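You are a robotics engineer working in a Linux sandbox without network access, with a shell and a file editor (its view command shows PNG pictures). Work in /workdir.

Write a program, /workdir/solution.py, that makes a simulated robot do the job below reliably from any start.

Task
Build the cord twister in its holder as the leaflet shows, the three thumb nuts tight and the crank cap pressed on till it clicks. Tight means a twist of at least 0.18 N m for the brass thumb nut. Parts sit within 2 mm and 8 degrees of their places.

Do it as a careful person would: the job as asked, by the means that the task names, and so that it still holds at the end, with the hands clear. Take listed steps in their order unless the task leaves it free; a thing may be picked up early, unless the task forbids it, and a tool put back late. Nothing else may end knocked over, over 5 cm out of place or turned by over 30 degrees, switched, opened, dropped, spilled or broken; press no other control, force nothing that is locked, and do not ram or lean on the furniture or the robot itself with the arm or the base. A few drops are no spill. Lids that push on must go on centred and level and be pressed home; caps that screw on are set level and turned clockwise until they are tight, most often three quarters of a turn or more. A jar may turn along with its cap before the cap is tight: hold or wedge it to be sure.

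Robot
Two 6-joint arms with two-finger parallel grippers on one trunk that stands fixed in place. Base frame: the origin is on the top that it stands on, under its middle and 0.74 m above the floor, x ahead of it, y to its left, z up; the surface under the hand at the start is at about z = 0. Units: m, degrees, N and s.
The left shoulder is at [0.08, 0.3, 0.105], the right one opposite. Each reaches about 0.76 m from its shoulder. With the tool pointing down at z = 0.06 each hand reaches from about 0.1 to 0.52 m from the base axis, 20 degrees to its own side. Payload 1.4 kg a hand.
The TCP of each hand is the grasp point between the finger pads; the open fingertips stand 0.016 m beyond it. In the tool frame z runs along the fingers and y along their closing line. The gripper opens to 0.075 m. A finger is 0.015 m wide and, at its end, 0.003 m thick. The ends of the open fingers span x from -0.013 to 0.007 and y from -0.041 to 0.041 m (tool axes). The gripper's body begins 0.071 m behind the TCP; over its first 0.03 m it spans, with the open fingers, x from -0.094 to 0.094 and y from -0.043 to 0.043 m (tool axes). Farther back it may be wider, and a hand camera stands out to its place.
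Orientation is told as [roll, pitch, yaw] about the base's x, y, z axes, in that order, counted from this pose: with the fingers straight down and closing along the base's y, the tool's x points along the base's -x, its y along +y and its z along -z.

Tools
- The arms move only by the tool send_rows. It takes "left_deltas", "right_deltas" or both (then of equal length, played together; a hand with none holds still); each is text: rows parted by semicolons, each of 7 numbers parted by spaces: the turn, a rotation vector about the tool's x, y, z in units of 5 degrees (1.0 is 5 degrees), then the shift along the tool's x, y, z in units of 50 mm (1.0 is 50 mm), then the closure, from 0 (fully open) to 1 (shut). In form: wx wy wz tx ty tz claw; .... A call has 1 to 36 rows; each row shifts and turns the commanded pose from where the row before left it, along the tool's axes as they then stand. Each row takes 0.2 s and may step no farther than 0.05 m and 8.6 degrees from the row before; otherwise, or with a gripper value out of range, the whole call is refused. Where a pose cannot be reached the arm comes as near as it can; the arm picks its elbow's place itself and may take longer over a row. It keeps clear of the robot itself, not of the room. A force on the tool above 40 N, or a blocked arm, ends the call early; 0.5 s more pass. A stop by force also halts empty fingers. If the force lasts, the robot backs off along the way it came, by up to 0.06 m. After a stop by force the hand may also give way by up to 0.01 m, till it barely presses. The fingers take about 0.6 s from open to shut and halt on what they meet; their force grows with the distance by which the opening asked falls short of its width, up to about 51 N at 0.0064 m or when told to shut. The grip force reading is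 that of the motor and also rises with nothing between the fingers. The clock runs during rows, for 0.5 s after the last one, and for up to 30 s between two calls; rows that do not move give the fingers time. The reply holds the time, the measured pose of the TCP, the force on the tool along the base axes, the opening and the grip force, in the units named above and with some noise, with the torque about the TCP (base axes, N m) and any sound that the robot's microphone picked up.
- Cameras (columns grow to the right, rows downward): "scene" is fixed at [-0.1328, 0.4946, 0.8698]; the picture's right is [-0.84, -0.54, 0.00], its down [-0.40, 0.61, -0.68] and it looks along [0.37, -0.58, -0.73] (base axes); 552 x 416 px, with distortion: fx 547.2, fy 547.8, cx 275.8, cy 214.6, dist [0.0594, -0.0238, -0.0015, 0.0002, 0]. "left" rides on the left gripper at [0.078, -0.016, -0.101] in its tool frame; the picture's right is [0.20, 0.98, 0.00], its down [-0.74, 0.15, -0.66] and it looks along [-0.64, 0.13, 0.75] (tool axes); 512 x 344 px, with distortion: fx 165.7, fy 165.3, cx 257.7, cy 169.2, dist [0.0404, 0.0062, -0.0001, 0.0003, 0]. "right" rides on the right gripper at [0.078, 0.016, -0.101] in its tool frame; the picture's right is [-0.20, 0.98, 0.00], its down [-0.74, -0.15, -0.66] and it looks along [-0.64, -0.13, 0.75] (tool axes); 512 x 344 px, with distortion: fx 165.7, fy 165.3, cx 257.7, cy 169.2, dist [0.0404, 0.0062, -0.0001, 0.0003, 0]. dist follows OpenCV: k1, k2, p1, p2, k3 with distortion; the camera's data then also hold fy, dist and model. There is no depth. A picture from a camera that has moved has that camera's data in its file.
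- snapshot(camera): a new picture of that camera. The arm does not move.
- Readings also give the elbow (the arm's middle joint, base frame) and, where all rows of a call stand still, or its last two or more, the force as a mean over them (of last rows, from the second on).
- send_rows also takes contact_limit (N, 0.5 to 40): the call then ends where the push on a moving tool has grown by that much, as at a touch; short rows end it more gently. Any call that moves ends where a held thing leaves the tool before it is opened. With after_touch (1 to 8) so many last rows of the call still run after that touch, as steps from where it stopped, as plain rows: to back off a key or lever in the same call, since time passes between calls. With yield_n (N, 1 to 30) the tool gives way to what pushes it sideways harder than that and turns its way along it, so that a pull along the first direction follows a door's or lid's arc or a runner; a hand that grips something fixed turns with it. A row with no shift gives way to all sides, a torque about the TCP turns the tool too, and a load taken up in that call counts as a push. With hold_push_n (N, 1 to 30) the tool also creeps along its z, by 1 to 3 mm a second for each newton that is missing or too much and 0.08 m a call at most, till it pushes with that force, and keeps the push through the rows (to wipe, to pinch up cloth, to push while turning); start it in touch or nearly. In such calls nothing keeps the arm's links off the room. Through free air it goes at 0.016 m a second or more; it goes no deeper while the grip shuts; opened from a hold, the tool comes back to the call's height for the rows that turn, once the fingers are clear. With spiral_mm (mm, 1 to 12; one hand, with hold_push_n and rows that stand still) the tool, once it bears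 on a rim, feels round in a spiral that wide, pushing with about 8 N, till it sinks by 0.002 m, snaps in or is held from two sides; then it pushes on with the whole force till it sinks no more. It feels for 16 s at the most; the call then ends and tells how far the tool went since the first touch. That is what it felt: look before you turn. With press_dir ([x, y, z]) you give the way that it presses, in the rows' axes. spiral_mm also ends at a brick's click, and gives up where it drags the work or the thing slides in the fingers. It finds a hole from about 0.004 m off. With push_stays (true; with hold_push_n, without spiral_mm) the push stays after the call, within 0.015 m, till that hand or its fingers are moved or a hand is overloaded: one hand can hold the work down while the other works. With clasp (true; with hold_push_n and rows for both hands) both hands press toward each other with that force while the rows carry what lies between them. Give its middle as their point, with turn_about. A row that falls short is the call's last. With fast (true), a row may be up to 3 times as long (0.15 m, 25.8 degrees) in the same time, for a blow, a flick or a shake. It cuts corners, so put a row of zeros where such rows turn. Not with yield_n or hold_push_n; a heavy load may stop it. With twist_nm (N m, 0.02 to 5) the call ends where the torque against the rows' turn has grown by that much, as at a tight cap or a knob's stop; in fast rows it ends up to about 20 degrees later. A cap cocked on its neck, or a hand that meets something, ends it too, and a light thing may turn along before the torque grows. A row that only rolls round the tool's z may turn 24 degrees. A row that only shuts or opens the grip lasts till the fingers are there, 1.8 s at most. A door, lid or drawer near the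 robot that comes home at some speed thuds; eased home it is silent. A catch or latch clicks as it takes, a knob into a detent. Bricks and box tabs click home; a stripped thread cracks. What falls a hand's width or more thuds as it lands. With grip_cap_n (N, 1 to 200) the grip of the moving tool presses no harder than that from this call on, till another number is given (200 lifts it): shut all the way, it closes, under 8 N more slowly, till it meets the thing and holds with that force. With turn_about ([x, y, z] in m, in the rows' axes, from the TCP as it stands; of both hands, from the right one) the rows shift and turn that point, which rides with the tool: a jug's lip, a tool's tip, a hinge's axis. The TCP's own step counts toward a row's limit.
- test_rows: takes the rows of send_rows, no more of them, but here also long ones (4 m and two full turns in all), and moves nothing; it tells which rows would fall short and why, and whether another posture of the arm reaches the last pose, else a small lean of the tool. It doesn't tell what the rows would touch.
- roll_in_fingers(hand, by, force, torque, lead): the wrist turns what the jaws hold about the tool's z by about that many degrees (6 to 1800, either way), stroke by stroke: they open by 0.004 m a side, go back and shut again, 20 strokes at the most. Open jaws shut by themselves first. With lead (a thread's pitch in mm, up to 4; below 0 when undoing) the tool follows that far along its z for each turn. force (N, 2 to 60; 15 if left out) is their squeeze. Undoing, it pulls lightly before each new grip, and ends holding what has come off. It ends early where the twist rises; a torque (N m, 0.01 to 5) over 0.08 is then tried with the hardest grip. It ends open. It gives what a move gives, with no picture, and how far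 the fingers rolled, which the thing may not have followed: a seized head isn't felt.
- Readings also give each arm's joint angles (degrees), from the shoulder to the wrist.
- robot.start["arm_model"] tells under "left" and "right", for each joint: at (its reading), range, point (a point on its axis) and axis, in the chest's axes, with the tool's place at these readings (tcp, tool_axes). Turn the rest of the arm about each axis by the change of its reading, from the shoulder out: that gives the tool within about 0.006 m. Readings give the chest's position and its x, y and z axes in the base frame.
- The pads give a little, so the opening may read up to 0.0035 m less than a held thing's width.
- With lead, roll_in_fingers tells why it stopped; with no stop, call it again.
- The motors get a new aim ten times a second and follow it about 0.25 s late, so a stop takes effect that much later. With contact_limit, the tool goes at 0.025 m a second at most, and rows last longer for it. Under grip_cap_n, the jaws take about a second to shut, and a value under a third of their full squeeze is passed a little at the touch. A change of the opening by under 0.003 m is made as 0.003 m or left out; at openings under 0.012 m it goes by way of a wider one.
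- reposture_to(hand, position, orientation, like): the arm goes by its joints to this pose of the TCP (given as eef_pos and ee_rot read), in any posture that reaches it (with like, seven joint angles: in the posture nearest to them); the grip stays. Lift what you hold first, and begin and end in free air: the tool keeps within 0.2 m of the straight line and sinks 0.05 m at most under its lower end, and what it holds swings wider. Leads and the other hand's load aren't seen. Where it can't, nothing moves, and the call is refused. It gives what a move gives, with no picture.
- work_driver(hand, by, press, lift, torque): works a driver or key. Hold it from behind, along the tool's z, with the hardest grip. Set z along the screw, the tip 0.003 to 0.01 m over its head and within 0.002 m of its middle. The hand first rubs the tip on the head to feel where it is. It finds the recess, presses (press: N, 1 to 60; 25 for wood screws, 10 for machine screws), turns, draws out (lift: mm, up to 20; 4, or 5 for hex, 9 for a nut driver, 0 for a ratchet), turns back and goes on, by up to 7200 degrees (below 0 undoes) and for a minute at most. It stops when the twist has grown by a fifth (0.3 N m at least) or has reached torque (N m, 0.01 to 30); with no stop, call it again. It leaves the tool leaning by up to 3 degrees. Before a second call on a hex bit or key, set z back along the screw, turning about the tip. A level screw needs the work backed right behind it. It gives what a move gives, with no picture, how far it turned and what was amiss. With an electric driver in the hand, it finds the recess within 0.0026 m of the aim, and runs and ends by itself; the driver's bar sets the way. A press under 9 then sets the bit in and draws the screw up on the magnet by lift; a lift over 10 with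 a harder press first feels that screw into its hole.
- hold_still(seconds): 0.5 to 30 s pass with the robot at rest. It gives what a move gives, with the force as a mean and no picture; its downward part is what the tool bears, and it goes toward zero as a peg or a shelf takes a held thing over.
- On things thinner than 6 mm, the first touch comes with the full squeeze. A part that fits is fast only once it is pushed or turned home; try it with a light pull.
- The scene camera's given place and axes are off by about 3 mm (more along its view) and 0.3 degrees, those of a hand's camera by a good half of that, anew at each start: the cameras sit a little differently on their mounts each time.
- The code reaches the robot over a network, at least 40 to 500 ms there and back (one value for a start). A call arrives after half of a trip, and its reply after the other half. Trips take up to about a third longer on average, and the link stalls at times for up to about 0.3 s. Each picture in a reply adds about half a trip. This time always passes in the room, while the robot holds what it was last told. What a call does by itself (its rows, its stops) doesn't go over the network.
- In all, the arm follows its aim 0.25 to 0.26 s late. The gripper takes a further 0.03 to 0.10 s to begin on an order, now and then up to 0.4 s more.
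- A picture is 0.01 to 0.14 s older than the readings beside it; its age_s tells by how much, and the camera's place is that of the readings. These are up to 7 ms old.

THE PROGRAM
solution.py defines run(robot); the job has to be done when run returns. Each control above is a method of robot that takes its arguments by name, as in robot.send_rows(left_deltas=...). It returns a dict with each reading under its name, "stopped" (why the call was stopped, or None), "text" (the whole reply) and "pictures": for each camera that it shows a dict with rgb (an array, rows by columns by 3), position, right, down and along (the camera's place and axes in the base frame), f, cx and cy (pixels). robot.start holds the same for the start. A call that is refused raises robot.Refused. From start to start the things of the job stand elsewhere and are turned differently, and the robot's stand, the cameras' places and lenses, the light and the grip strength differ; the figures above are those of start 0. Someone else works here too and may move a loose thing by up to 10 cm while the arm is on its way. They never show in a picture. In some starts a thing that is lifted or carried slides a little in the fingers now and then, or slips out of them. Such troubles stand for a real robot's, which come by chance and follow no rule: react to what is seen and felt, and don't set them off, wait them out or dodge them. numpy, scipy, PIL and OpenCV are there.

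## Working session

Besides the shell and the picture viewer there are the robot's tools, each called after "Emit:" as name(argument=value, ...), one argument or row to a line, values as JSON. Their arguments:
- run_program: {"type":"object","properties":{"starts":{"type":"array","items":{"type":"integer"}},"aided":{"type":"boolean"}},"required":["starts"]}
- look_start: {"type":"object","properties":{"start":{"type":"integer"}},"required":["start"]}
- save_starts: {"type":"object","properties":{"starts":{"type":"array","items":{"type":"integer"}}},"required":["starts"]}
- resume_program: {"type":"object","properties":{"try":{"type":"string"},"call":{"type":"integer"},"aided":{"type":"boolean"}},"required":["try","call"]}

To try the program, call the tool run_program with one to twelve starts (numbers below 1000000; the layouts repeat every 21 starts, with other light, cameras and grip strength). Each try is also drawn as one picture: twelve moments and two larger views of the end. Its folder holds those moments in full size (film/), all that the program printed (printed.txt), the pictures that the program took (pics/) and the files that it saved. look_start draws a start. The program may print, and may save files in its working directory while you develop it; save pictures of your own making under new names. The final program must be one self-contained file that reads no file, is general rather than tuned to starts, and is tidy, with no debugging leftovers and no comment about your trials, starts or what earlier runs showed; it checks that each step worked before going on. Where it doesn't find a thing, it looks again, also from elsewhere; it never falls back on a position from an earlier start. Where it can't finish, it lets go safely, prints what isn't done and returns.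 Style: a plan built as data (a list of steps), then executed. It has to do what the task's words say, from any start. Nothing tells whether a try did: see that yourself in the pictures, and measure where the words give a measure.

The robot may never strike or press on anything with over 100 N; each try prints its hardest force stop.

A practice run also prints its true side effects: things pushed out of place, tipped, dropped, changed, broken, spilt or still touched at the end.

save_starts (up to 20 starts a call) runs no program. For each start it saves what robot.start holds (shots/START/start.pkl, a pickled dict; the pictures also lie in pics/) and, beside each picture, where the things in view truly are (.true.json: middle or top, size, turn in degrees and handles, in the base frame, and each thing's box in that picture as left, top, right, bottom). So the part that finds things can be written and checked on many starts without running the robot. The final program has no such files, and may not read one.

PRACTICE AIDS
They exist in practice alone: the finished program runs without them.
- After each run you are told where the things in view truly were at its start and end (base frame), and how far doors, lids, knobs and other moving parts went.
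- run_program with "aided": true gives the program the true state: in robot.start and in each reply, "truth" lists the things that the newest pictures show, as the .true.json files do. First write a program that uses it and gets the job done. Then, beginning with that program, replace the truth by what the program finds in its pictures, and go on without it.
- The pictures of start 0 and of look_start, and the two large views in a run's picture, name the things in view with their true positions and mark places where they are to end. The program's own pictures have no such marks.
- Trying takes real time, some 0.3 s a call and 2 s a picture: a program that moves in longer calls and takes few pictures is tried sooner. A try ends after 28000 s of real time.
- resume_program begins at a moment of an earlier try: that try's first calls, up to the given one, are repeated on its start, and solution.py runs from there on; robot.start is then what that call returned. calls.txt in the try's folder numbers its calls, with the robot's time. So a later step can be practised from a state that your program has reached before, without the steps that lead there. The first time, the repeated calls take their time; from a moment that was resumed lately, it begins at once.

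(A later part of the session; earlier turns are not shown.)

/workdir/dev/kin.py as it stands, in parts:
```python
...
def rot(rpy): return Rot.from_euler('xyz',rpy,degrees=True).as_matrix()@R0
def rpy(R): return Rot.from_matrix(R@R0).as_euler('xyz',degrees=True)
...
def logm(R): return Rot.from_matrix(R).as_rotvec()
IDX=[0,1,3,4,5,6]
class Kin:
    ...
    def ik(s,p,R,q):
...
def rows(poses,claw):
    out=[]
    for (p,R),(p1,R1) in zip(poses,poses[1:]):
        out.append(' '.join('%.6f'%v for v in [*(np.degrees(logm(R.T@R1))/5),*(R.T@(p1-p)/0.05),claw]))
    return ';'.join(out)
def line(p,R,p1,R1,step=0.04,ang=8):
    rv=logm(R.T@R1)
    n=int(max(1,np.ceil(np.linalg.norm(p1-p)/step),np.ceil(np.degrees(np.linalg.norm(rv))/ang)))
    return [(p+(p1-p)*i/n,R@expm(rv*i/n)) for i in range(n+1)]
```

View /workdir/tmp/o.png

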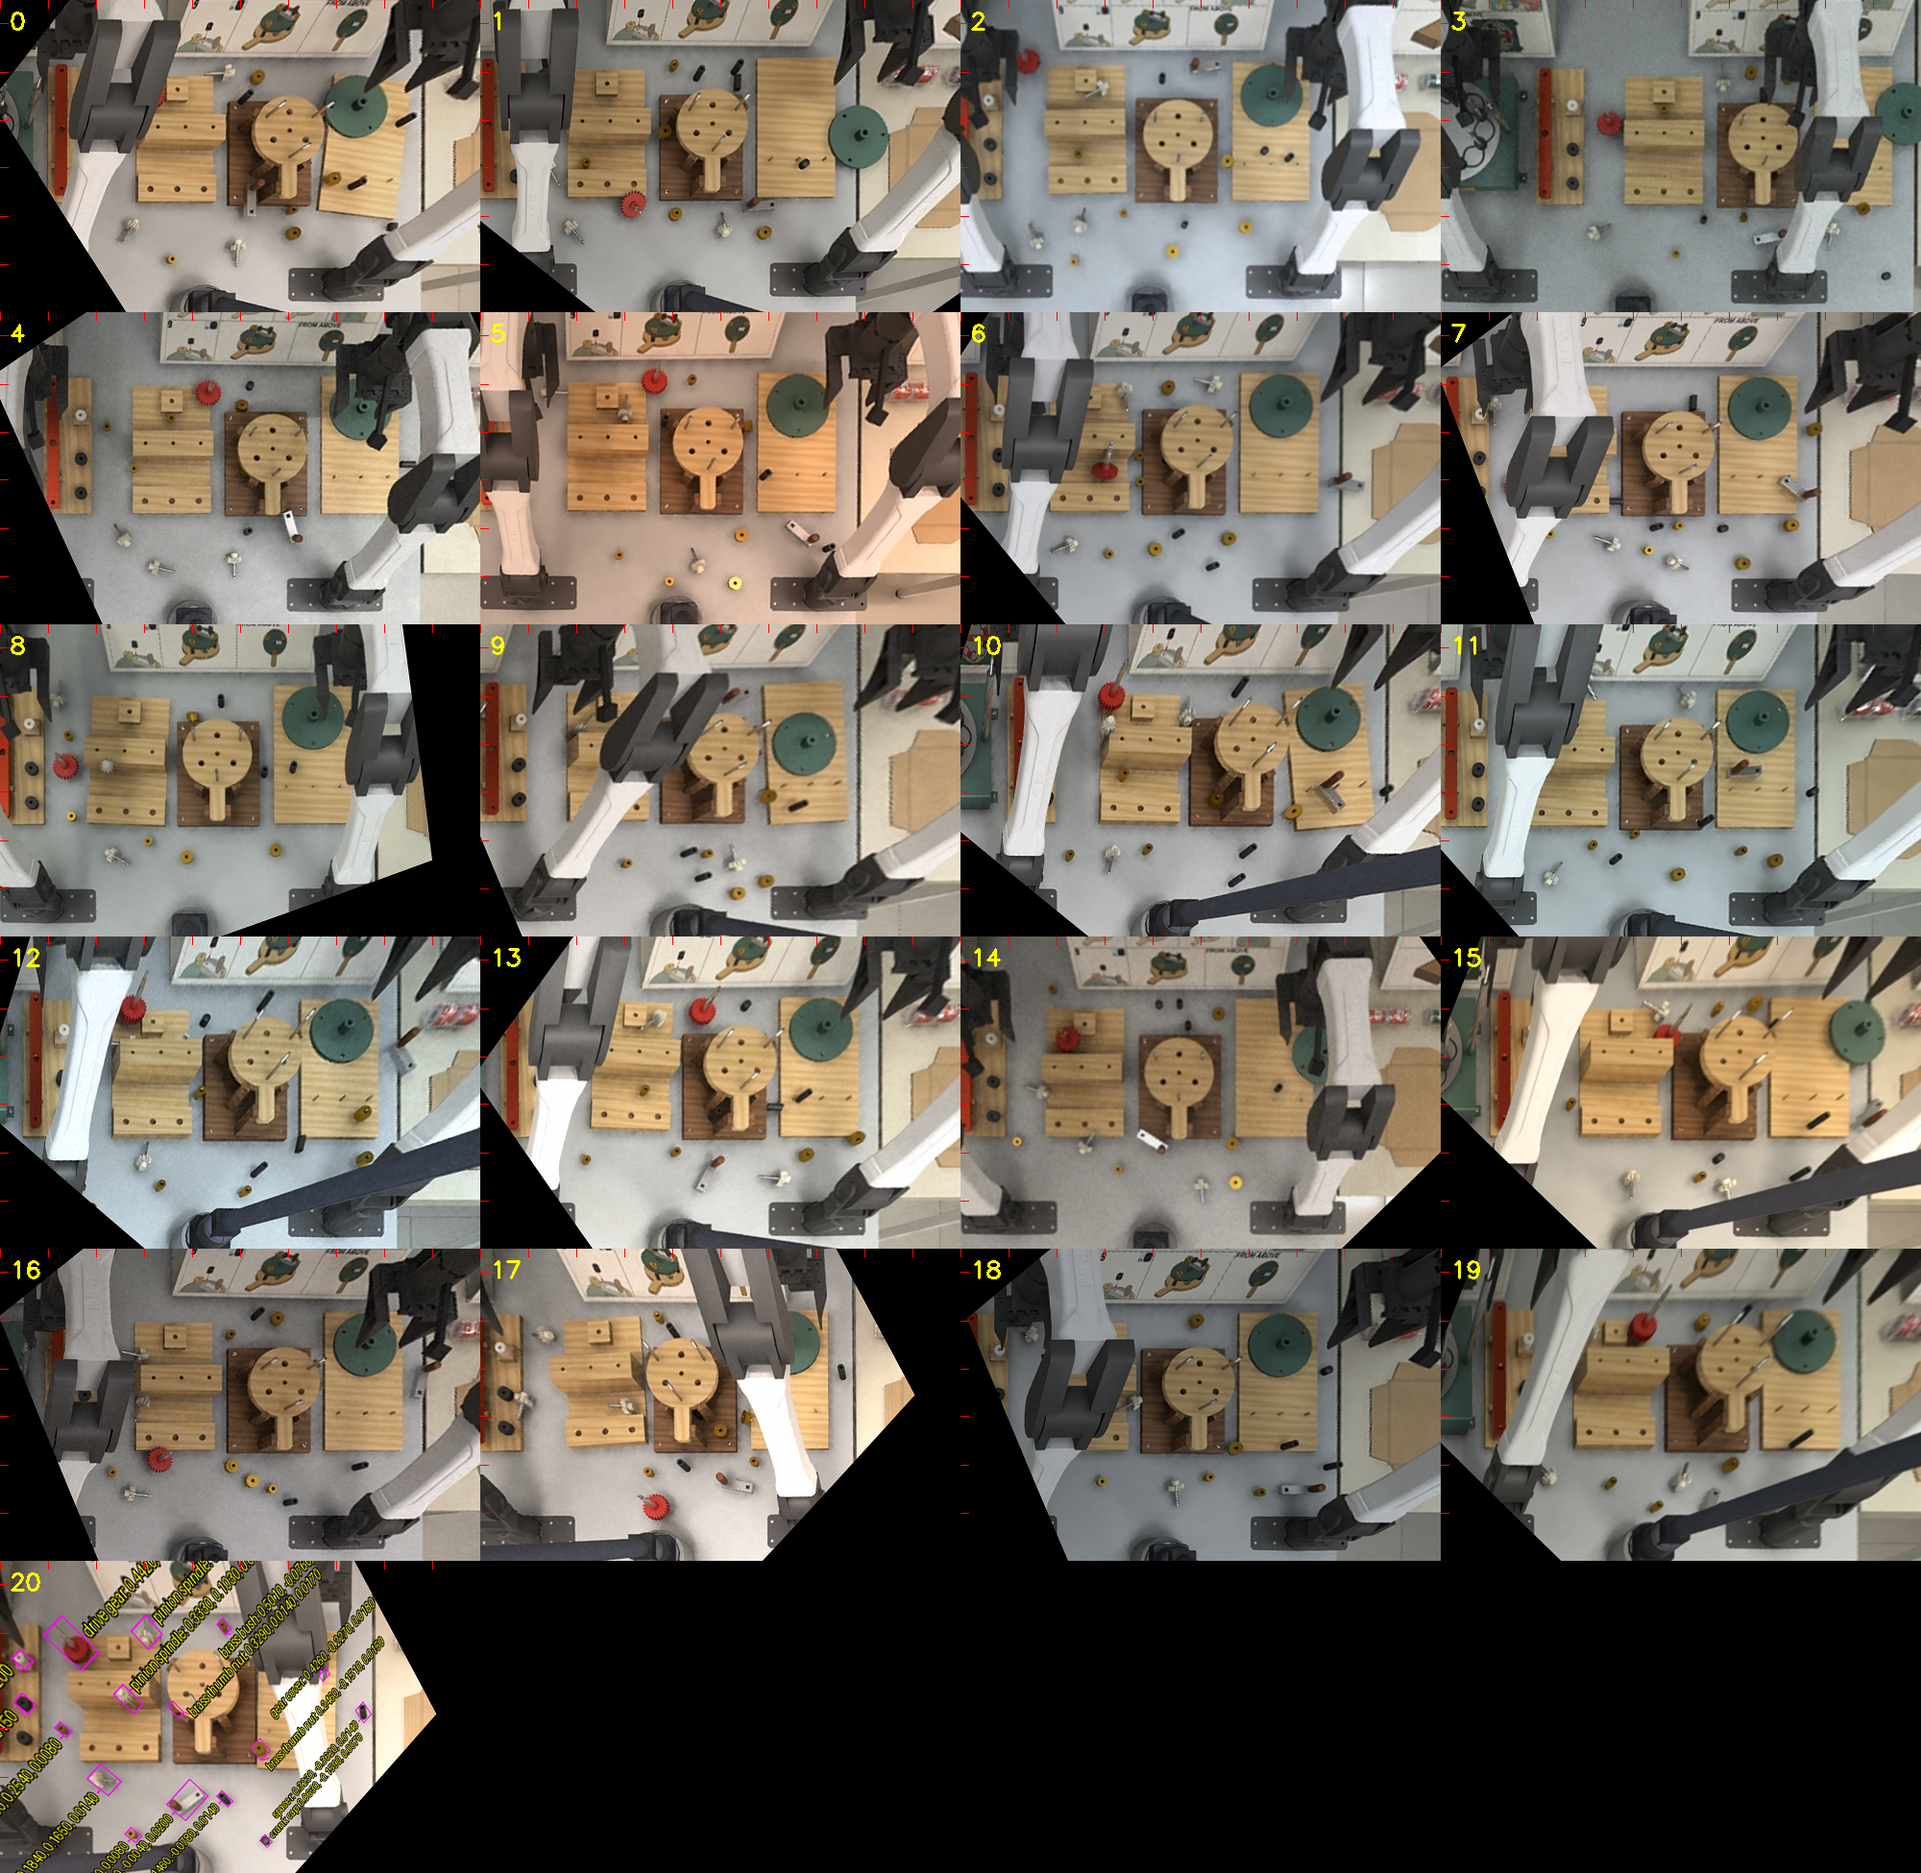

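```bash
cd /workdir && cat > dev/har.py <<'E'
import numpy as np, time, pickle
from kin import *
np.set_printoptions(precision=4,suppress=True,linewidth=200)
class H:
    def __init__(s,robot):
        s.r=robot; s.last=robot.start; s.log=[('start',robot.start)]
        s.k={a:Kin(robot.start,a) for a in('left','right')}
        s.cmd={a:s.pose(a) for a in s.k}; s.claw={a:0 for a in s.k}
    def pose(s,a): return np.array(s.last[a+'_eef_pos']),rot(s.last[a+'_ee_rot'])
    def q(s,a): return np.radians(np.array(s.last[a+'_joint angles'])[IDX])
    def call(s,name,tag='',**kw):
        r=getattr(s.r,name)(**kw); s.log.append((tag or name,r))
        if 'left_eef_pos' in r: s.last=r
        ex=[l for l in r['text'].split('\n') if not l.startswith(('t:','left_','right_','chest','right joints','left joints','taken'))]
        if ex or r['stopped']: print('   !',r['stopped'],ex)
        return r
    def send(s,a,poses,**kw):
        for i in range(0,len(poses)-1,36):
            r=s.call('send_rows',**{a+'_deltas':rows(poses[i:i+37],s.claw[a])},**kw)
        s.cmd[a]=poses[-1]; return r
    def go(s,a,p,r,step=0.045,ang=8,still=0,**kw):
        R=r if np.ndim(r)==2 else rot(r); p=np.array(p,float)
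        L=line(*s.cmd[a],p,R,step,ang); q=s.q(a)
        for pp,RR in L:
            q=s.k[a].ik(pp,RR,q)
            if q is None or (q<s.k[a].lim[:,0]).any() or (q>s.k[a].lim[:,1]).any():
                print('unreachable',a,p,rpy(R),None if q is None else np.degrees(q)); return None
        return s.send(a,L+[L[-1]]*still,**kw)
    def show(s,a,tag=''):
        p,R=s.pose(a); c=s.cmd[a]
        print(tag,a,'t',s.last['t'],'p',p,'err mm',np.round((p-c[0])*1000,1),'deg',np.round(np.degrees(logm(R@c[1].T)),1),'F',s.last[a+'_ft_force'],'open',s.last[a+'_opening'],s.last[a+'_finger_force'])
    def snap(s,c,tag=''):
        r=s.r.snapshot(camera=c); s.log.append(('snap '+c+' '+tag,{**{k:v for k,v in s.last.items() if k!='pictures'},**r})); return r
    def save(s): pickle.dump(s.log,open('log.pkl','wb'))
E
cat > solution.py <<'E'
import sys; sys.path.insert(0,'/workdir/dev')
from har import *
def run(robot):
    h=H(robot); t0=time.time()
    a='right'
    for i in range(2):
        h.go(a,*h.cmd[a]); h.show(a,'zero')
    print(h.snap(a).keys())
    def view(a,p,r):
        if h.go(a,p,r) is not None: h.show(a); h.snap(a)
    view(a,[0.44,-0.25,0.17],[0,-25,0])
    view(a,[0.54,-0.2,0.25],[0,-50,0])
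    view(a,[0.56,-0.1,0.27],[0,-50,20])
    view(a,[0.54,-0.0,0.27],[0,-50,25])
    view(a,[0.52,-0.0,0.17],[0,-40,25])
    view(a,[0.54,-0.1,0.15],[0,-35,10])
    view(a,[0.54,-0.17,0.13],[0,-30,0])
    view(a,[0.40,-0.1,0.18],[0,-20,20])
    for p,r in [([0.38,-0.05,0.135],[0,0,35]),([0.38,-0.05,0.135],[0,0,0]),([0.38,-0.05,0.135],[0,0,-45]),([0.38,-0.05,0.135],[0,0,80]),([0.38,-0.05,0.135],[0,0,130]),([0.38,-0.05,0.135],[0,-20,35]),([0.33,-0.1,0.135],[0,-40,35]),([0.33,-0.1,0.16],[20,-20,35]),([0.36,-0.05,0.135],[0,0,35])]:
        view(a,p,r)
    p=np.array([0.36,-0.05,0.135])
    for d in [[1,0,0]]*5+[[-1,0,0]]*5+[[0,1,0]]*4+[[0,-1,0]]*4+[[0,0,-1]]*4+[[0,0,1]]*4:
        p=p+np.array(d)*0.001; h.go(a,p,[0,0,35]); h.show(a,str(d))
    h.go(a,p,[0,0,35],still=5); h.show(a,'still')
    h.snap(a); h.snap('scene')
    print('real',time.time()-t0)
    h.save()
E
```

```text
(no output)
```

Emit:
run_program(
  starts=[2,5,8],
  aided=true,
)

```text
start 2: the program ran to its end; ended at 21 s after 27 calls; force stops 0; side effects: none; picture: runs/004_start2/film.png
truly, at the start (base frame, m): brass bush middle [0.32, 0.146, 0.012], turned -113.0 degrees; pinion spindle middle [0.448, 0.11, 0.018], turned 29.0 degrees; spacer middle [0.476, -0.025, 0.014], turned -23.0 degrees; brass bush middle [0.199, 0.054, 0.008], turned -68.0 degrees; pinion spindle middle [0.152, 0.237, 0.014], turned -67.0 degrees; spacer middle [0.313, -0.284, 0.022], turned 8.0 degrees; brass bush middle [0.099, 0.155, 0.008], turned 28.0 degrees; pinion spindle middle [0.187, 0.14, 0.01], turned -103.0 degrees; spacer middle [0.176, -0.072, 0.014], turned -165.0 degrees; drive gear middle [0.506, 0.25, 0.04], turned -95.0 degrees; gear cover middle [0.443, -0.25, 0.018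], turned -90.0 degrees; twister crank middle [0.504, -0.114, 0.02], turned 99.0 degrees; brass thumb nut middle [0.121, -0.048, 0.007], turned -10.0 degrees; brass thumb nut middle [0.172, -0.198, 0.007], turned -43.0 degrees; brass thumb nut middle [0.307, -0.161, 0.009], turned 93.0 degrees; crank cap middle [0.329, -0.235, 0.015], turned 168.0 degrees
truly, at the end (base frame, m): brass bush middle [0.32, 0.146, 0.012], turned -113.0 degrees; pinion spindle middle [0.448, 0.11, 0.018], turned 29.0 degrees; spacer middle [0.476, -0.025, 0.014], turned -23.0 degrees; brass bush middle [0.199, 0.054, 0.008], turned -68.0 degrees; pinion spindle middle [0.152, 0.237, 0.014], turned -67.0 degrees; spacer middle [0.313, -0.284, 0.022], turned 8.0 degrees; brass bush middle [0.099, 0.155, 0.008], turned 28.0 degrees; pinion spindle middle [0.187, 0.14, 0.01], turned -103.0 degrees; spacer middle [0.176, -0.072, 0.014], turned -165.0 degrees; drive gear middle [0.506, 0.25, 0.04], turned -95.0 degrees; gear cover middle [0.443, -0.25, 0.018], turned -90.0 degrees; twister crank middle [0.504, -0.114, 0.02], turned 99.0 degrees; brass thumb nut middle [0.121, -0.048, 0.007], turned -10.0 degrees; brass thumb nut middle [0.172, -0.198, 0.007], turned -43.0 degrees; brass thumb nut middle [0.307, -0.161, 0.009], turned 93.0 degrees; crank cap middle [0.329, -0.235, 0.015], turned 168.0 degrees
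 t 20.6 p [ 0.3292 -0.1007  0.1595] err mm [-0.8 -0.7 -0.5] deg [ 0.1 -0.1 -0.1] F [-3.3, 0.1, -2.5] open 0.075 0.0
unreachable right [ 0.36  -0.05   0.135] [ 0.  0. 35.] [39.3177 40.757  46.7837 92.4509 89.997   4.3183]
[0, -1, 0] right t 20.6 p [ 0.3292 -0.1007  0.1595] err mm [-0.8 -0.7 -0.5] deg [ 0.1 -0.1 -0.1] F [-3.3, 0.1, -2.5] open 0.075 0.0
unreachable right [ 0.36  -0.05   0.134] [ 0.  0. 35.] [39.3177 40.6477 47.207  92.1368 89.997   4.3183]
[0, 0, -1] right t 20.6 p [ 0.3292 -0.1007  0.1595] err mm [-0.8 -0.7 -0.5] deg [ 0.1 -0.1 -0.1] F [-3.3, 0.1, -2.5] open 0.075 0.0
unreachable right [ 0.36  -0.05   0.133] [ 0.  0. 35.] [39.3177 40.5416 47.6242 91.8257 89.997   4.3183]
[0, 0, -1] right t 20.6 p [ 0.3292 -0.1007  0.1595] err mm [-0.8 -0.7 -0.5] deg [ 0.1 -0.1 -0.1] F [-3.3, 0.1, -2.5] open 0.075 0.0
unreachable right [ 0.36  -0.05   0.132] [ 0.  0. 35.] [39.3177 40.4387 48.0354 91.5174 89.997   4.3183]
[0, 0, -1] right t 20.6 p [ 0.3292 -0.1007  0.1595] err mm [-0.8 -0.7 -0.5] deg [ 0.1 -0.1 -0.1] F [-3.3, 0.1, -2.5] open 0.075 0.0
unreachable right [ 0.36  -0.05   0.131] [ 0.  0. 35.] [39.3177 40.3389 48.4408 91.2119 89.997   4.3183]
[0, 0, -1] right t 20.6 p [ 0.3292 -0.1007  0.1595] err mm [-0.8 -0.7 -0.5] deg [ 0.1 -0.1 -0.1] F [-3.3, 0.1, -2.5] open 0.075 0.0
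unreachable right [ 0.36  -0.05   0.132] [ 0.  0. 35.] [39.3177 40.4387 48.0354 91.5174 89.997   4.3183]
[0, 0, 1] right t 20.6 p [ 0.3292 -0.1007  0.1595] err mm [-0.8 -0.7 -0.5] deg [ 0.1 -0.1 -0.1] F [-3.3, 0.1, -2.5] open 0.075 0.0
unreachable right [ 0.36  -0.05   0.133] [ 0.  0. 35.] [39.3177 40.5416 47.6242 91.8257 89.997   4.3183]
[0, 0, 1] right t 20.6 p [ 0.3292 -0.1007  0.1595] err mm [-0.8 -0.7 -0.5] deg [ 0.1 -0.1 -0.1] F [-3.3, 0.1, -2.5] open 0.075 0.0
unreachable right [ 0.36  -0.05   0.134] [ 0.  0. 35.] [39.3177 40.6477 47.207  92.1368 89.997   4.3183]
[0, 0, 1] right t 20.6 p [ 0.3292 -0.1007  0.1595] err mm [-0.8 -0.7 -0.5] deg [ 0.1 -0.1 -0.1] F [-3.3, 0.1, -2.5] open 0.075 0.0
unreachable right [ 0.36  -0.05   0.135] [ 0.  0. 35.] [39.3177 40.757  46.7837 92.4509 89.997   4.3183]
[0, 0, 1] right t 20.6 p [ 0.3292 -0.1007  0.1595] err mm [-0.8 -0.7 -0.5] deg [ 0.1 -0.1 -0.1] F [-3.3, 0.1, -2.5] open 0.075 0.0
unreachable right [ 0.36  -0.05   0.135] [ 0.  0. 35.] [39.3177 40.757  46.7837 92.4509 89.997   4.3183]
still right t 20.6 p [ 0.3292 -0.1007  0.1595] err mm [-0.8 -0.7 -0.5] deg [ 0.1 -0.1 -0.1] F [-3.3, 0.1, -2.5] open 0.075 0.0
real 37.65914583206177

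start 5: the program ran to its end; ended at 28 s after 27 calls; force stops 0; side effects: none; picture: runs/004_start5/film.png
truly, at the start (base frame, m): brass bush middle [0.136, 0.114, 0.008], turned -114.0 degrees; pinion spindle middle [0.467, 0.247, 0.014], turned 178.0 degrees; spacer middle [0.153, -0.314, 0.014], turned -176.0 degrees; brass bush middle [0.495, -0.033, 0.008], turned 91.0 degrees; pinion spindle middle [0.434, 0.103, 0.018], turned -94.0 degrees; spacer middle [0.405, 0.024, 0.024], turned 46.0 degrees; brass bush middle [0.082, 0.012, 0.008], turned 56.0 degrees; pinion spindle middle [0.128, -0.044, 0.01], turned -73.0 degrees; spacer middle [0.298, -0.18, 0.022], turned -21.0 degrees; drive gear middle [0.486, 0.045, 0.04], turned -13.0 degrees; gear cover middle [0.443, -0.25, 0.018], turned -90.0 degrees; twister crank middle [0.183, -0.258, 0.02], turned -130.0 degrees; brass thumb nut middle [0.399, -0.147, 0.012], turned 9.0 degrees; brass thumb nut middle [0.08, -0.123, 0.007], turned -158.0 degrees; brass thumb nut middle [0.178, -0.136, 0.007], turned -157.0 degrees; braiding die middle [0.424, 0.326, 0.02], turned -90.0 degrees
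truly, at the end (base frame, m): brass bush middle [0.136, 0.114, 0.008], turned -114.0 degrees; pinion spindle middle [0.467, 0.247, 0.014], turned 178.0 degrees; spacer middle [0.153, -0.314, 0.014], turned -176.0 degrees; brass bush middle [0.495, -0.033, 0.008], turned 91.0 degrees; pinion spindle middle [0.434, 0.103, 0.018], turned -94.0 degrees; spacer middle [0.405, 0.024, 0.024], turned 46.0 degrees; brass bush middle [0.082, 0.012, 0.008], turned 56.0 degrees; pinion spindle middle [0.128, -0.044, 0.01], turned -73.0 degrees; spacer middle [0.298, -0.18, 0.022], turned -21.0 degrees; drive gear middle [0.486, 0.045, 0.04], turned -13.0 degrees; gear cover middle [0.443, -0.25, 0.018], turned -90.0 degrees; twister crank middle [0.183, -0.258, 0.02], turned -130.0 degrees; brass thumb nut middle [0.399, -0.147, 0.012], turned 9.0 degrees; brass thumb nut middle [0.08, -0.123, 0.007], turned -158.0 degrees; brass thumb nut middle [0.178, -0.136, 0.007], turned -157.0 degrees; braiding die middle [0.424, 0.326, 0.02], turned -90.0 degrees
007  0.159 ] err mm [-1.  -0.7 -1. ] deg [-0.  -0.1 -0.3] F [-7.0, -1.9, -3.9] open 0.0751 0.0
unreachable right [ 0.36  -0.05   0.135] [ 0.  0. 35.] [39.3215 40.6104 47.0444 92.3462 89.9969  4.3242]
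[0, -1, 0] right t 26.8 p [ 0.329  -0.1007  0.159 ] err mm [-1.  -0.7 -1. ] deg [-0.  -0.1 -0.3] F [-7.0, -1.9, -3.9] open 0.0751 0.0
unreachable right [ 0.36  -0.05   0.134] [ 0.  0. 35.] [39.3215 40.5024 47.4651 92.0335 89.9969  4.3242]
[0, 0, -1] right t 26.8 p [ 0.329  -0.1007  0.159 ] err mm [-1.  -0.7 -1. ] deg [-0.  -0.1 -0.3] F [-7.0, -1.9, -3.9] open 0.0751 0.0
unreachable right [ 0.36  -0.05   0.133] [ 0.  0. 35.] [39.3215 40.3976 47.8797 91.7237 89.9969  4.3242]
[0, 0, -1] right t 26.8 p [ 0.329  -0.1007  0.159 ] err mm [-1.  -0.7 -1. ] deg [-0.  -0.1 -0.3] F [-7.0, -1.9, -3.9] open 0.0751 0.0
unreachable right [ 0.36  -0.05   0.132] [ 0.  0. 35.] [39.3215 40.2959 48.2885 91.4166 89.9969  4.3242]
[0, 0, -1] right t 26.8 p [ 0.329  -0.1007  0.159 ] err mm [-1.  -0.7 -1. ] deg [-0.  -0.1 -0.3] F [-7.0, -1.9, -3.9] open 0.0751 0.0
unreachable right [ 0.36  -0.05   0.131] [ 0.  0. 35.] [39.3215 40.1972 48.6915 91.1122 89.9969  4.3242]
[0, 0, -1] right t 26.8 p [ 0.329  -0.1007  0.159 ] err mm [-1.  -0.7 -1. ] deg [-0.  -0.1 -0.3] F [-7.0, -1.9, -3.9] open 0.0751 0.0
unreachable right [ 0.36  -0.05   0.132] [ 0.  0. 35.] [39.3215 40.2959 48.2885 91.4166 89.9969  4.3242]
[0, 0, 1] right t 26.8 p [ 0.329  -0.1007  0.159 ] err mm [-1.  -0.7 -1. ] deg [-0.  -0.1 -0.3] F [-7.0, -1.9, -3.9] open 0.0751 0.0
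unreachable right [ 0.36  -0.05   0.133] [ 0.  0. 35.] [39.3215 40.3976 47.8797 91.7237 89.9969  4.3242]
[0, 0, 1] right t 26.8 p [ 0.329  -0.1007  0.159 ] err mm [-1.  -0.7 -1. ] deg [-0.  -0.1 -0.3] F [-7.0, -1.9, -3.9] open 0.0751 0.0
unreachable right [ 0.36  -0.05   0.134] [ 0.  0. 35.] [39.3215 40.5024 47.4651 92.0335 89.9969  4.3242]
[0, 0, 1] right t 26.8 p [ 0.329  -0.1007  0.159 ] err mm [-1.  -0.7 -1. ] deg [-0.  -0.1 -0.3] F [-7.0, -1.9, -3.9] open 0.0751 0.0
unreachable right [ 0.36  -0.05   0.135] [ 0.  0. 35.] [39.3215 40.6104 47.0444 92.3462 89.9969  4.3242]
[0, 0, 1] right t 26.8 p [ 0.329  -0.1007  0.159 ] err mm [-1.  -0.7 -1. ] deg [-0.  -0.1 -0.3] F [-7.0, -1.9, -3.9] open 0.0751 0.0
unreachable right [ 0.36  -0.05   0.135] [ 0.  0. 35.] [39.3215 40.6104 47.0444 92.3462 89.9969  4.3242]
still right t 26.8 p [ 0.329  -0.1007  0.159 ] err mm [-1.  -0.7 -1. ] deg [-0.  -0.1 -0.3] F [-7.0, -1.9, -3.9] open 0.0751 0.0
real 43.658268451690674

start 8: the program ran to its end; ended at 25 s after 27 calls; force stops 0; side effects: none; picture: runs/004_start8/film.png
truly, at the start (base frame, m): brass bush middle [0.407, 0.252, 0.008], turned 14.0 degrees; pinion spindle middle [0.155, 0.151, 0.014], turned 149.0 degrees; spacer middle [0.331, -0.15, 0.014], turned -72.0 degrees; brass bush middle [0.189, 0.089, 0.008], turned 177.0 degrees; pinion spindle middle [0.331, 0.163, 0.035], turned -175.0 degrees; spacer middle [0.476, -0.061, 0.014], turned -27.0 degrees; brass bush middle [0.241, 0.246, 0.008], turned -103.0 degrees; pinion spindle middle [0.492, 0.273, 0.014], turned -100.0 degrees; spacer middle [0.337, -0.208, 0.022], turned -92.0 degrees; drive gear middle [0.341, 0.255, 0.04], turned -82.0 degrees; gear cover middle [0.443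, -0.25, 0.018], turned -90.0 degrees; twister crank middle [0.302, -0.356, 0.02], turned -6.0 degrees; brass thumb nut middle [0.158, 0.011, 0.007], turned -156.0 degrees; brass thumb nut middle [0.172, -0.173, 0.007], turned 77.0 degrees; brass thumb nut middle [0.446, -0.003, 0.011], turned 22.0 degrees; braiding die middle [0.424, 0.326, 0.02], turned -90.0 degrees
truly, at the end (base frame, m): brass bush middle [0.407, 0.252, 0.008], turned 14.0 degrees; pinion spindle middle [0.155, 0.151, 0.014], turned 149.0 degrees; spacer middle [0.331, -0.15, 0.014], turned -72.0 degrees; brass bush middle [0.189, 0.089, 0.008], turned 177.0 degrees; pinion spindle middle [0.331, 0.163, 0.035], turned -175.0 degrees; spacer middle [0.476, -0.061, 0.014], turned -27.0 degrees; brass bush middle [0.241, 0.246, 0.008], turned -103.0 degrees; pinion spindle middle [0.492, 0.273, 0.014], turned -100.0 degrees; spacer middle [0.337, -0.208, 0.022], turned -92.0 degrees; drive gear middle [0.341, 0.255, 0.04], turned -82.0 degrees; gear cover middle [0.443, -0.25, 0.018], turned -90.0 degrees; brass thumb nut middle [0.158, 0.011, 0.007], turned -156.0 degrees; brass thumb nut middle [0.172, -0.173, 0.007], turned 77.0 degrees; brass thumb nut middle [0.446, -0.003, 0.011], turned 22.0 degrees; braiding die middle [0.424, 0.326, 0.02], turned -90.0 degrees; twister paddle middle [0.317, -0.055, 0.078], turned -90.0 degrees
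t 23.6 p [ 0.3283 -0.1002  0.16  ] err mm [-1.7 -0.2  0. ] deg [ 0.1 -0.3 -0.1] F [-3.2, 0.4, -3.3] open 0.075 0.1
unreachable right [ 0.36  -0.05   0.135] [ 0.  0. 35.] [39.3536 40.6396 47.0174 92.3404 89.9965  4.3544]
[0, -1, 0] right t 23.6 p [ 0.3283 -0.1002  0.16  ] err mm [-1.7 -0.2  0. ] deg [ 0.1 -0.3 -0.1] F [-3.2, 0.4, -3.3] open 0.075 0.1
unreachable right [ 0.36  -0.05   0.134] [ 0.  0. 35.] [39.3536 40.5317 47.4379 92.0277 89.9965  4.3544]
[0, 0, -1] right t 23.6 p [ 0.3283 -0.1002  0.16  ] err mm [-1.7 -0.2  0. ] deg [ 0.1 -0.3 -0.1] F [-3.2, 0.4, -3.3] open 0.075 0.1
unreachable right [ 0.36  -0.05   0.133] [ 0.  0. 35.] [39.3536 40.4269 47.8524 91.718  89.9965  4.3544]
[0, 0, -1] right t 23.6 p [ 0.3283 -0.1002  0.16  ] err mm [-1.7 -0.2  0. ] deg [ 0.1 -0.3 -0.1] F [-3.2, 0.4, -3.3] open 0.075 0.1
unreachable right [ 0.36  -0.05   0.132] [ 0.  0. 35.] [39.3536 40.3253 48.261  91.411  89.9965  4.3544]
[0, 0, -1] right t 23.6 p [ 0.3283 -0.1002  0.16  ] err mm [-1.7 -0.2  0. ] deg [ 0.1 -0.3 -0.1] F [-3.2, 0.4, -3.3] open 0.075 0.1
unreachable right [ 0.36  -0.05   0.131] [ 0.  0. 35.] [39.3536 40.2267 48.6638 91.1068 89.9965  4.3544]
[0, 0, -1] right t 23.6 p [ 0.3283 -0.1002  0.16  ] err mm [-1.7 -0.2  0. ] deg [ 0.1 -0.3 -0.1] F [-3.2, 0.4, -3.3] open 0.075 0.1
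unreachable right [ 0.36  -0.05   0.132] [ 0.  0. 35.] [39.3536 40.3253 48.261  91.411  89.9965  4.3544]
[0, 0, 1] right t 23.6 p [ 0.3283 -0.1002  0.16  ] err mm [-1.7 -0.2  0. ] deg [ 0.1 -0.3 -0.1] F [-3.2, 0.4, -3.3] open 0.075 0.1
unreachable right [ 0.36  -0.05   0.133] [ 0.  0. 35.] [39.3536 40.4269 47.8524 91.718  89.9965  4.3544]
[0, 0, 1] right t 23.6 p [ 0.3283 -0.1002  0.16  ] err mm [-1.7 -0.2  0. ] deg [ 0.1 -0.3 -0.1] F [-3.2, 0.4, -3.3] open 0.075 0.1
unreachable right [ 0.36  -0.05   0.134] [ 0.  0. 35.] [39.3536 40.5317 47.4379 92.0277 89.9965  4.3544]
[0, 0, 1] right t 23.6 p [ 0.3283 -0.1002  0.16  ] err mm [-1.7 -0.2  0. ] deg [ 0.1 -0.3 -0.1] F [-3.2, 0.4, -3.3] open 0.075 0.1
unreachable right [ 0.36  -0.05   0.135] [ 0.  0. 35.] [39.3536 40.6396 47.0174 92.3404 89.9965  4.3544]
[0, 0, 1] right t 23.6 p [ 0.3283 -0.1002  0.16  ] err mm [-1.7 -0.2  0. ] deg [ 0.1 -0.3 -0.1] F [-3.2, 0.4, -3.3] open 0.075 0.1
unreachable right [ 0.36  -0.05   0.135] [ 0.  0. 35.] [39.3536 40.6396 47.0174 92.3404 89.9965  4.3544]
still right t 23.6 p [ 0.3283 -0.1002  0.16  ] err mm [-1.7 -0.2  0. ] deg [ 0.1 -0.3 -0.1] F [-3.2, 0.4, -3.3] open 0.075 0.1
real 40.843565940856934
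```

```bash
cd /workdir/runs && ls -l --time-style=full-iso 004_start*/solution.py 004_start*/log.pkl 004_start*/film.png; head -32 004_start2/printed.txt | cut -c1-200; cd ..; python3 -c "
import cv2,numpy as np,glob
f=sorted(glob.glob('runs/004_start8/pics/*right.png'))
print(f)
ims=[cv2.resize(cv2.imread(x)[::-1,::-1],None,fx=1.9,fy=1.9,interpolation=cv2.INTER_CUBIC) for x in f[3:9]]
cv2.imwrite('tmp/a.png',np.vstack([np.hstack(ims[k:k+2]) for k in (0,2,4)]))
"
```

```text
-rw-r--r-- 1 agent agent 1081104 1970-01-01 00:00:00.000000000 +0000 004_start2/film.png
-rw-r--r-- 1 agent agent 9407285 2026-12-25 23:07:41.930544378 +0000 004_start2/log.pkl
-rw-r--r-- 1 agent agent    1249 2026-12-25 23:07:03.609642578 +0000 004_start2/solution.py
-rw-r--r-- 1 agent agent 1312319 1970-01-01 00:00:00.000000000 +0000 004_start5/film.png
-rw-r--r-- 1 agent agent 9407405 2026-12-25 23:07:54.870543797 +0000 004_start5/log.pkl
-rw-r--r-- 1 agent agent    1249 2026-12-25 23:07:10.630569015 +0000 004_start5/solution.py
-rw-r--r-- 1 agent agent 1261855 1970-01-01 00:00:00.000000000 +0000 004_start8/film.png
-rw-r--r-- 1 agent agent 9407372 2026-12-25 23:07:46.186544187 +0000 004_start8/log.pkl
-rw-r--r-- 1 agent agent    1249 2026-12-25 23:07:04.756894379 +0000 004_start8/solution.py
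zero right t 0.8 p [ 0.3974 -0.2959  0.1179] err mm [0.  0.3 0. ] deg [0. 0. 0.] F [-0.5, 1.0, 0.0] open 0.075 0.1
zero right t 1.6 p [ 0.3974 -0.296   0.1179] err mm [0.  0.2 0. ] deg [0. 0. 0.] F [1.1, -0.6, -0.3] open 0.075 0.0
dict_keys(['stopped', 'text', 'taken', 'truth', 'pictures'])
 right t 3.1 p [ 0.4395 -0.2498  0.1681] err mm [-0.5  0.2 -1.9] deg [0.3 0.4 0.1] F [3.1, -1.0, 1.9] open 0.075 0.1
 right t 4.6 p [ 0.5376 -0.2025  0.2462] err mm [-2.4 -2.5 -3.8] deg [0.1 0.4 0.3] F [0.1, 0.0, 0.4] open 0.075 0.0
 right t 6.0 p [ 0.561  -0.1032  0.2746] err mm [ 1.  -3.2  4.6] deg [ 0.3 -0.3 -0.5] F [-8.1, -3.6, -6.0] open 0.075 0.1
unreachable right [ 0.54 -0.    0.27] [  0. -50.  25.] None
 right t 7.8 p [ 0.5195 -0.0029  0.175 ] err mm [-0.5 -2.9  5. ] deg [ 0.  -0.2  0.2] F [-8.9, -6.7, -5.2] open 0.075 0.0
 right t 9.2 p [ 0.5379 -0.1011  0.1497] err mm [-2.1 -1.1 -0.3] deg [0.1 0.3 0.4] F [-2.4, -0.5, -2.1] open 0.075 0.1
 right t 10.5 p [ 0.541  -0.1722  0.1294] err mm [ 1.  -2.2 -0.6] deg [-0.1  0.1  0.3] F [8.4, 2.3, 2.7] open 0.075 0.1
 right t 12.0 p [ 0.4002 -0.1049  0.1774] err mm [ 0.2 -4.9 -2.6] deg [-0.2  0.2 -0.4] F [5.7, 1.5, 3.2] open 0.075 0.0
unreachable right [ 0.38  -0.05   0.135] [ 0.  0. 35.] [36.0189 39.0716 46.2856 89.7027 90.8991  4.6947]
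unreachable right [ 0.38  -0.05   0.135] [0. 0. 0.] [33.8985 37.3769 49.1295 88.8057 91.8296 28.8718]
 right t 14.5 p [ 0.3811 -0.0509  0.137 ] err mm [ 1.1 -0.9  2. ] deg [ 0.  -0.8  0.2] F [-1.8, -1.9, 0.6] open 0.075 0.1
unreachable right [ 0.38  -0.05   0.135] [ 0.  0. 80.] [32.1915 35.61   55.3715 89.0079 89.9956 69.3795]
unreachable right [ 0.38  -0.05   0.135] [  0.   0. 130.] [32.1967 35.6425 55.3188 89.0282 89.9956 69.2427]
 right t 17.7 p [ 0.3804 -0.0512  0.1334] err mm [ 0.4 -1.2 -1.6] deg [-0.3  0.3 -0.4] F [-6.1, -4.4, -2.6] open 0.075 0.1
 right t 19.0 p [ 0.33   -0.0992  0.1343] err mm [ 0.   0.8 -0.7] deg [ 0.1  0.1 -0.1] F [2.4, 1.8, 1.3] open 0.075 0.1
 right t 20.6 p [ 0.3292 -0.1007  0.1595] err mm [-0.8 -0.7 -0.5] deg [ 0.1 -0.1 -0.1] F [-3.3, 0.1, -2.5] open 0.075 0.0
unreachable right [ 0.36  -0.05   0.135] [ 0.  0. 35.] [39.3177 40.757  46.7837 92.4509 89.997   4.3183]
unreachable right [ 0.361 -0.05   0.135] [ 0.  0. 35.] [39.2344 41.0546 46.2734 92.6635 89.997   4.2349]
[1, 0, 0] right t 20.6 p [ 0.3292 -0.1007  0.1595] err mm [-0.8 -0.7 -0.5] deg [ 0.1 -0.1 -0.1] F [-3.3, 0.1, -2.5] open 0.075 0.0
unreachable right [ 0.362 -0.05   0.135] [ 0.  0. 35.] [39.1513 41.3564 45.7543 92.8807 89.997   4.1518]
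[1, 0, 0] right t 20.6 p [ 0.3292 -0.1007  0.1595] err mm [-0.8 -0.7 -0.5] deg [ 0.1 -0.1 -0.1] F [-3.3, 0.1, -2.5] open 0.075 0.0
unreachable right [ 0.363 -0.05   0.135] [ 0.  0. 35.] [39.0684 41.6627 45.2261 93.1027 89.997   4.069 ]
[1, 0, 0] right t 20.6 p [ 0.3292 -0.1007  0.1595] err mm [-0.8 -0.7 -0.5] deg [ 0.1 -0.1 -0.1] F [-3.3, 0.1, -2.5] open 0.075 0.0
unreachable right [ 0.364 -0.05   0.135] [ 0.  0. 35.] [38.9859 41.9737 44.6881 93.3297 89.997   3.9865]
[1, 0, 0] right t 20.6 p [ 0.3292 -0.1007  0.1595] err mm [-0.8 -0.7 -0.5] deg [ 0.1 -0.1 -0.1] F [-3.3, 0.1, -2.5] open 0.075 0.0
unreachable right [ 0.365 -0.05   0.135] [ 0.  0. 35.] [38.9037 42.2896 44.1399 93.562  89.997   3.9043]
[1, 0, 0] right t 20.6 p [ 0.3292 -0.1007  0.1595] err mm [-0.8 -0.7 -0.5] deg [ 0.1 -0.1 -0.1] F [-3.3, 0.1, -2.5] open 0.075 0.0
unreachable right [ 0.364 -0.05   0.135] [ 0.  0. 35.] [38.9859 41.9737 44.6881 93.3297 89.997   3.9865]
[-1, 0, 0] right t 20.6 p [ 0.3292 -0.1007  0.1595] err mm [-0.8 -0.7 -0.5] deg [ 0.1 -0.1 -0.1] F [-3.3, 0.1, -2.5] open 0.075 0.0
['runs/004_start8/pics/000_right.png', 'runs/004_start8/pics/003_right.png', 'runs/004_start8/pics/005_right.png', 'runs/004_start8/pics/008_right.png', 'runs/004_start8/pics/010_right.png', 'runs/004_start8/pics/012_right.png', 'runs/004_start8/pics/015_right.png', 'runs/004_start8/pics/017_right.png', 'runs/004_start8/pics/019_right.png', 'runs/004_start8/pics/022_right.png', 'runs/004_start8/pics/024_right.png', 'runs/004_start8/pics/026_right.png', 'runs/004_start8/pics/029_right.png', 'runs/004_start8/pics/030_right.png']
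```

View /workdir/tmp/a.png

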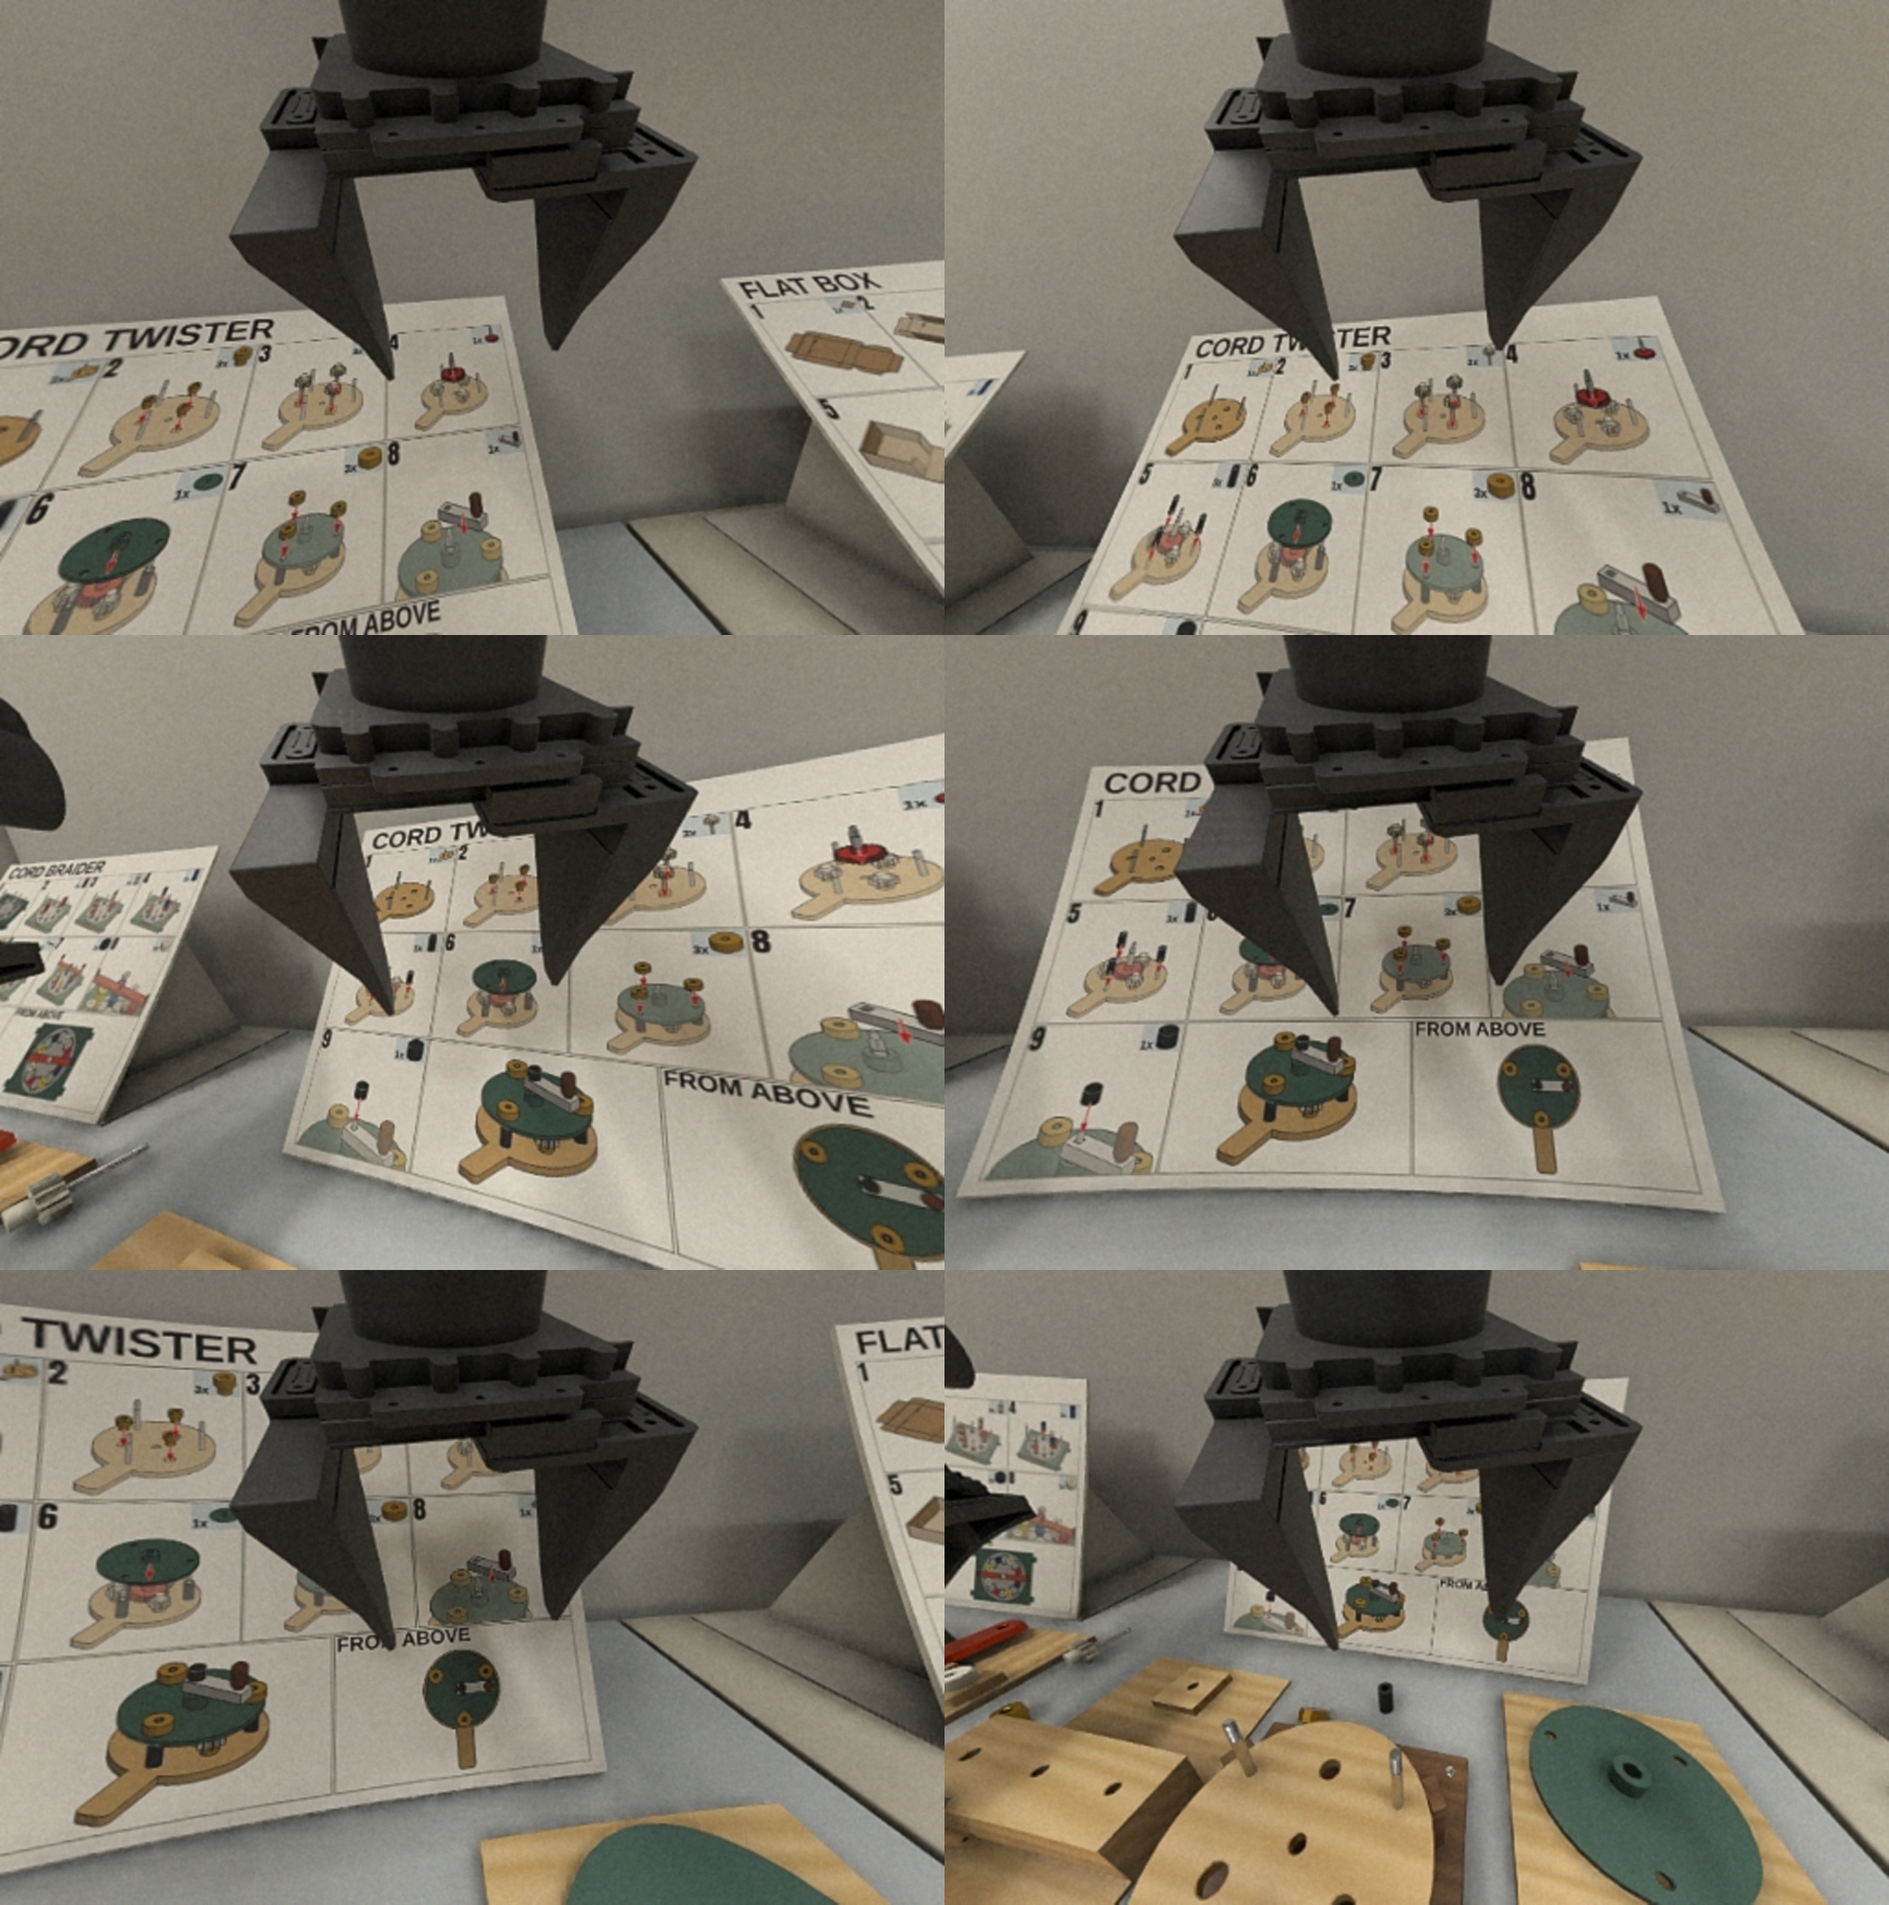

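```bash
cd /workdir; python3 -c "
import cv2,numpy as np,glob
f=sorted(glob.glob('runs/004_start8/pics/*right.png'))
ims=[cv2.resize(cv2.imread(x)[::-1,::-1],None,fx=1.9,fy=1.9,interpolation=cv2.INTER_CUBIC) for x in f[9:13]]
cv2.imwrite('tmp/a.png',np.vstack([np.hstack(ims[k:k+2]) for k in (0,2)]))
"
```

```text
(no output)
```

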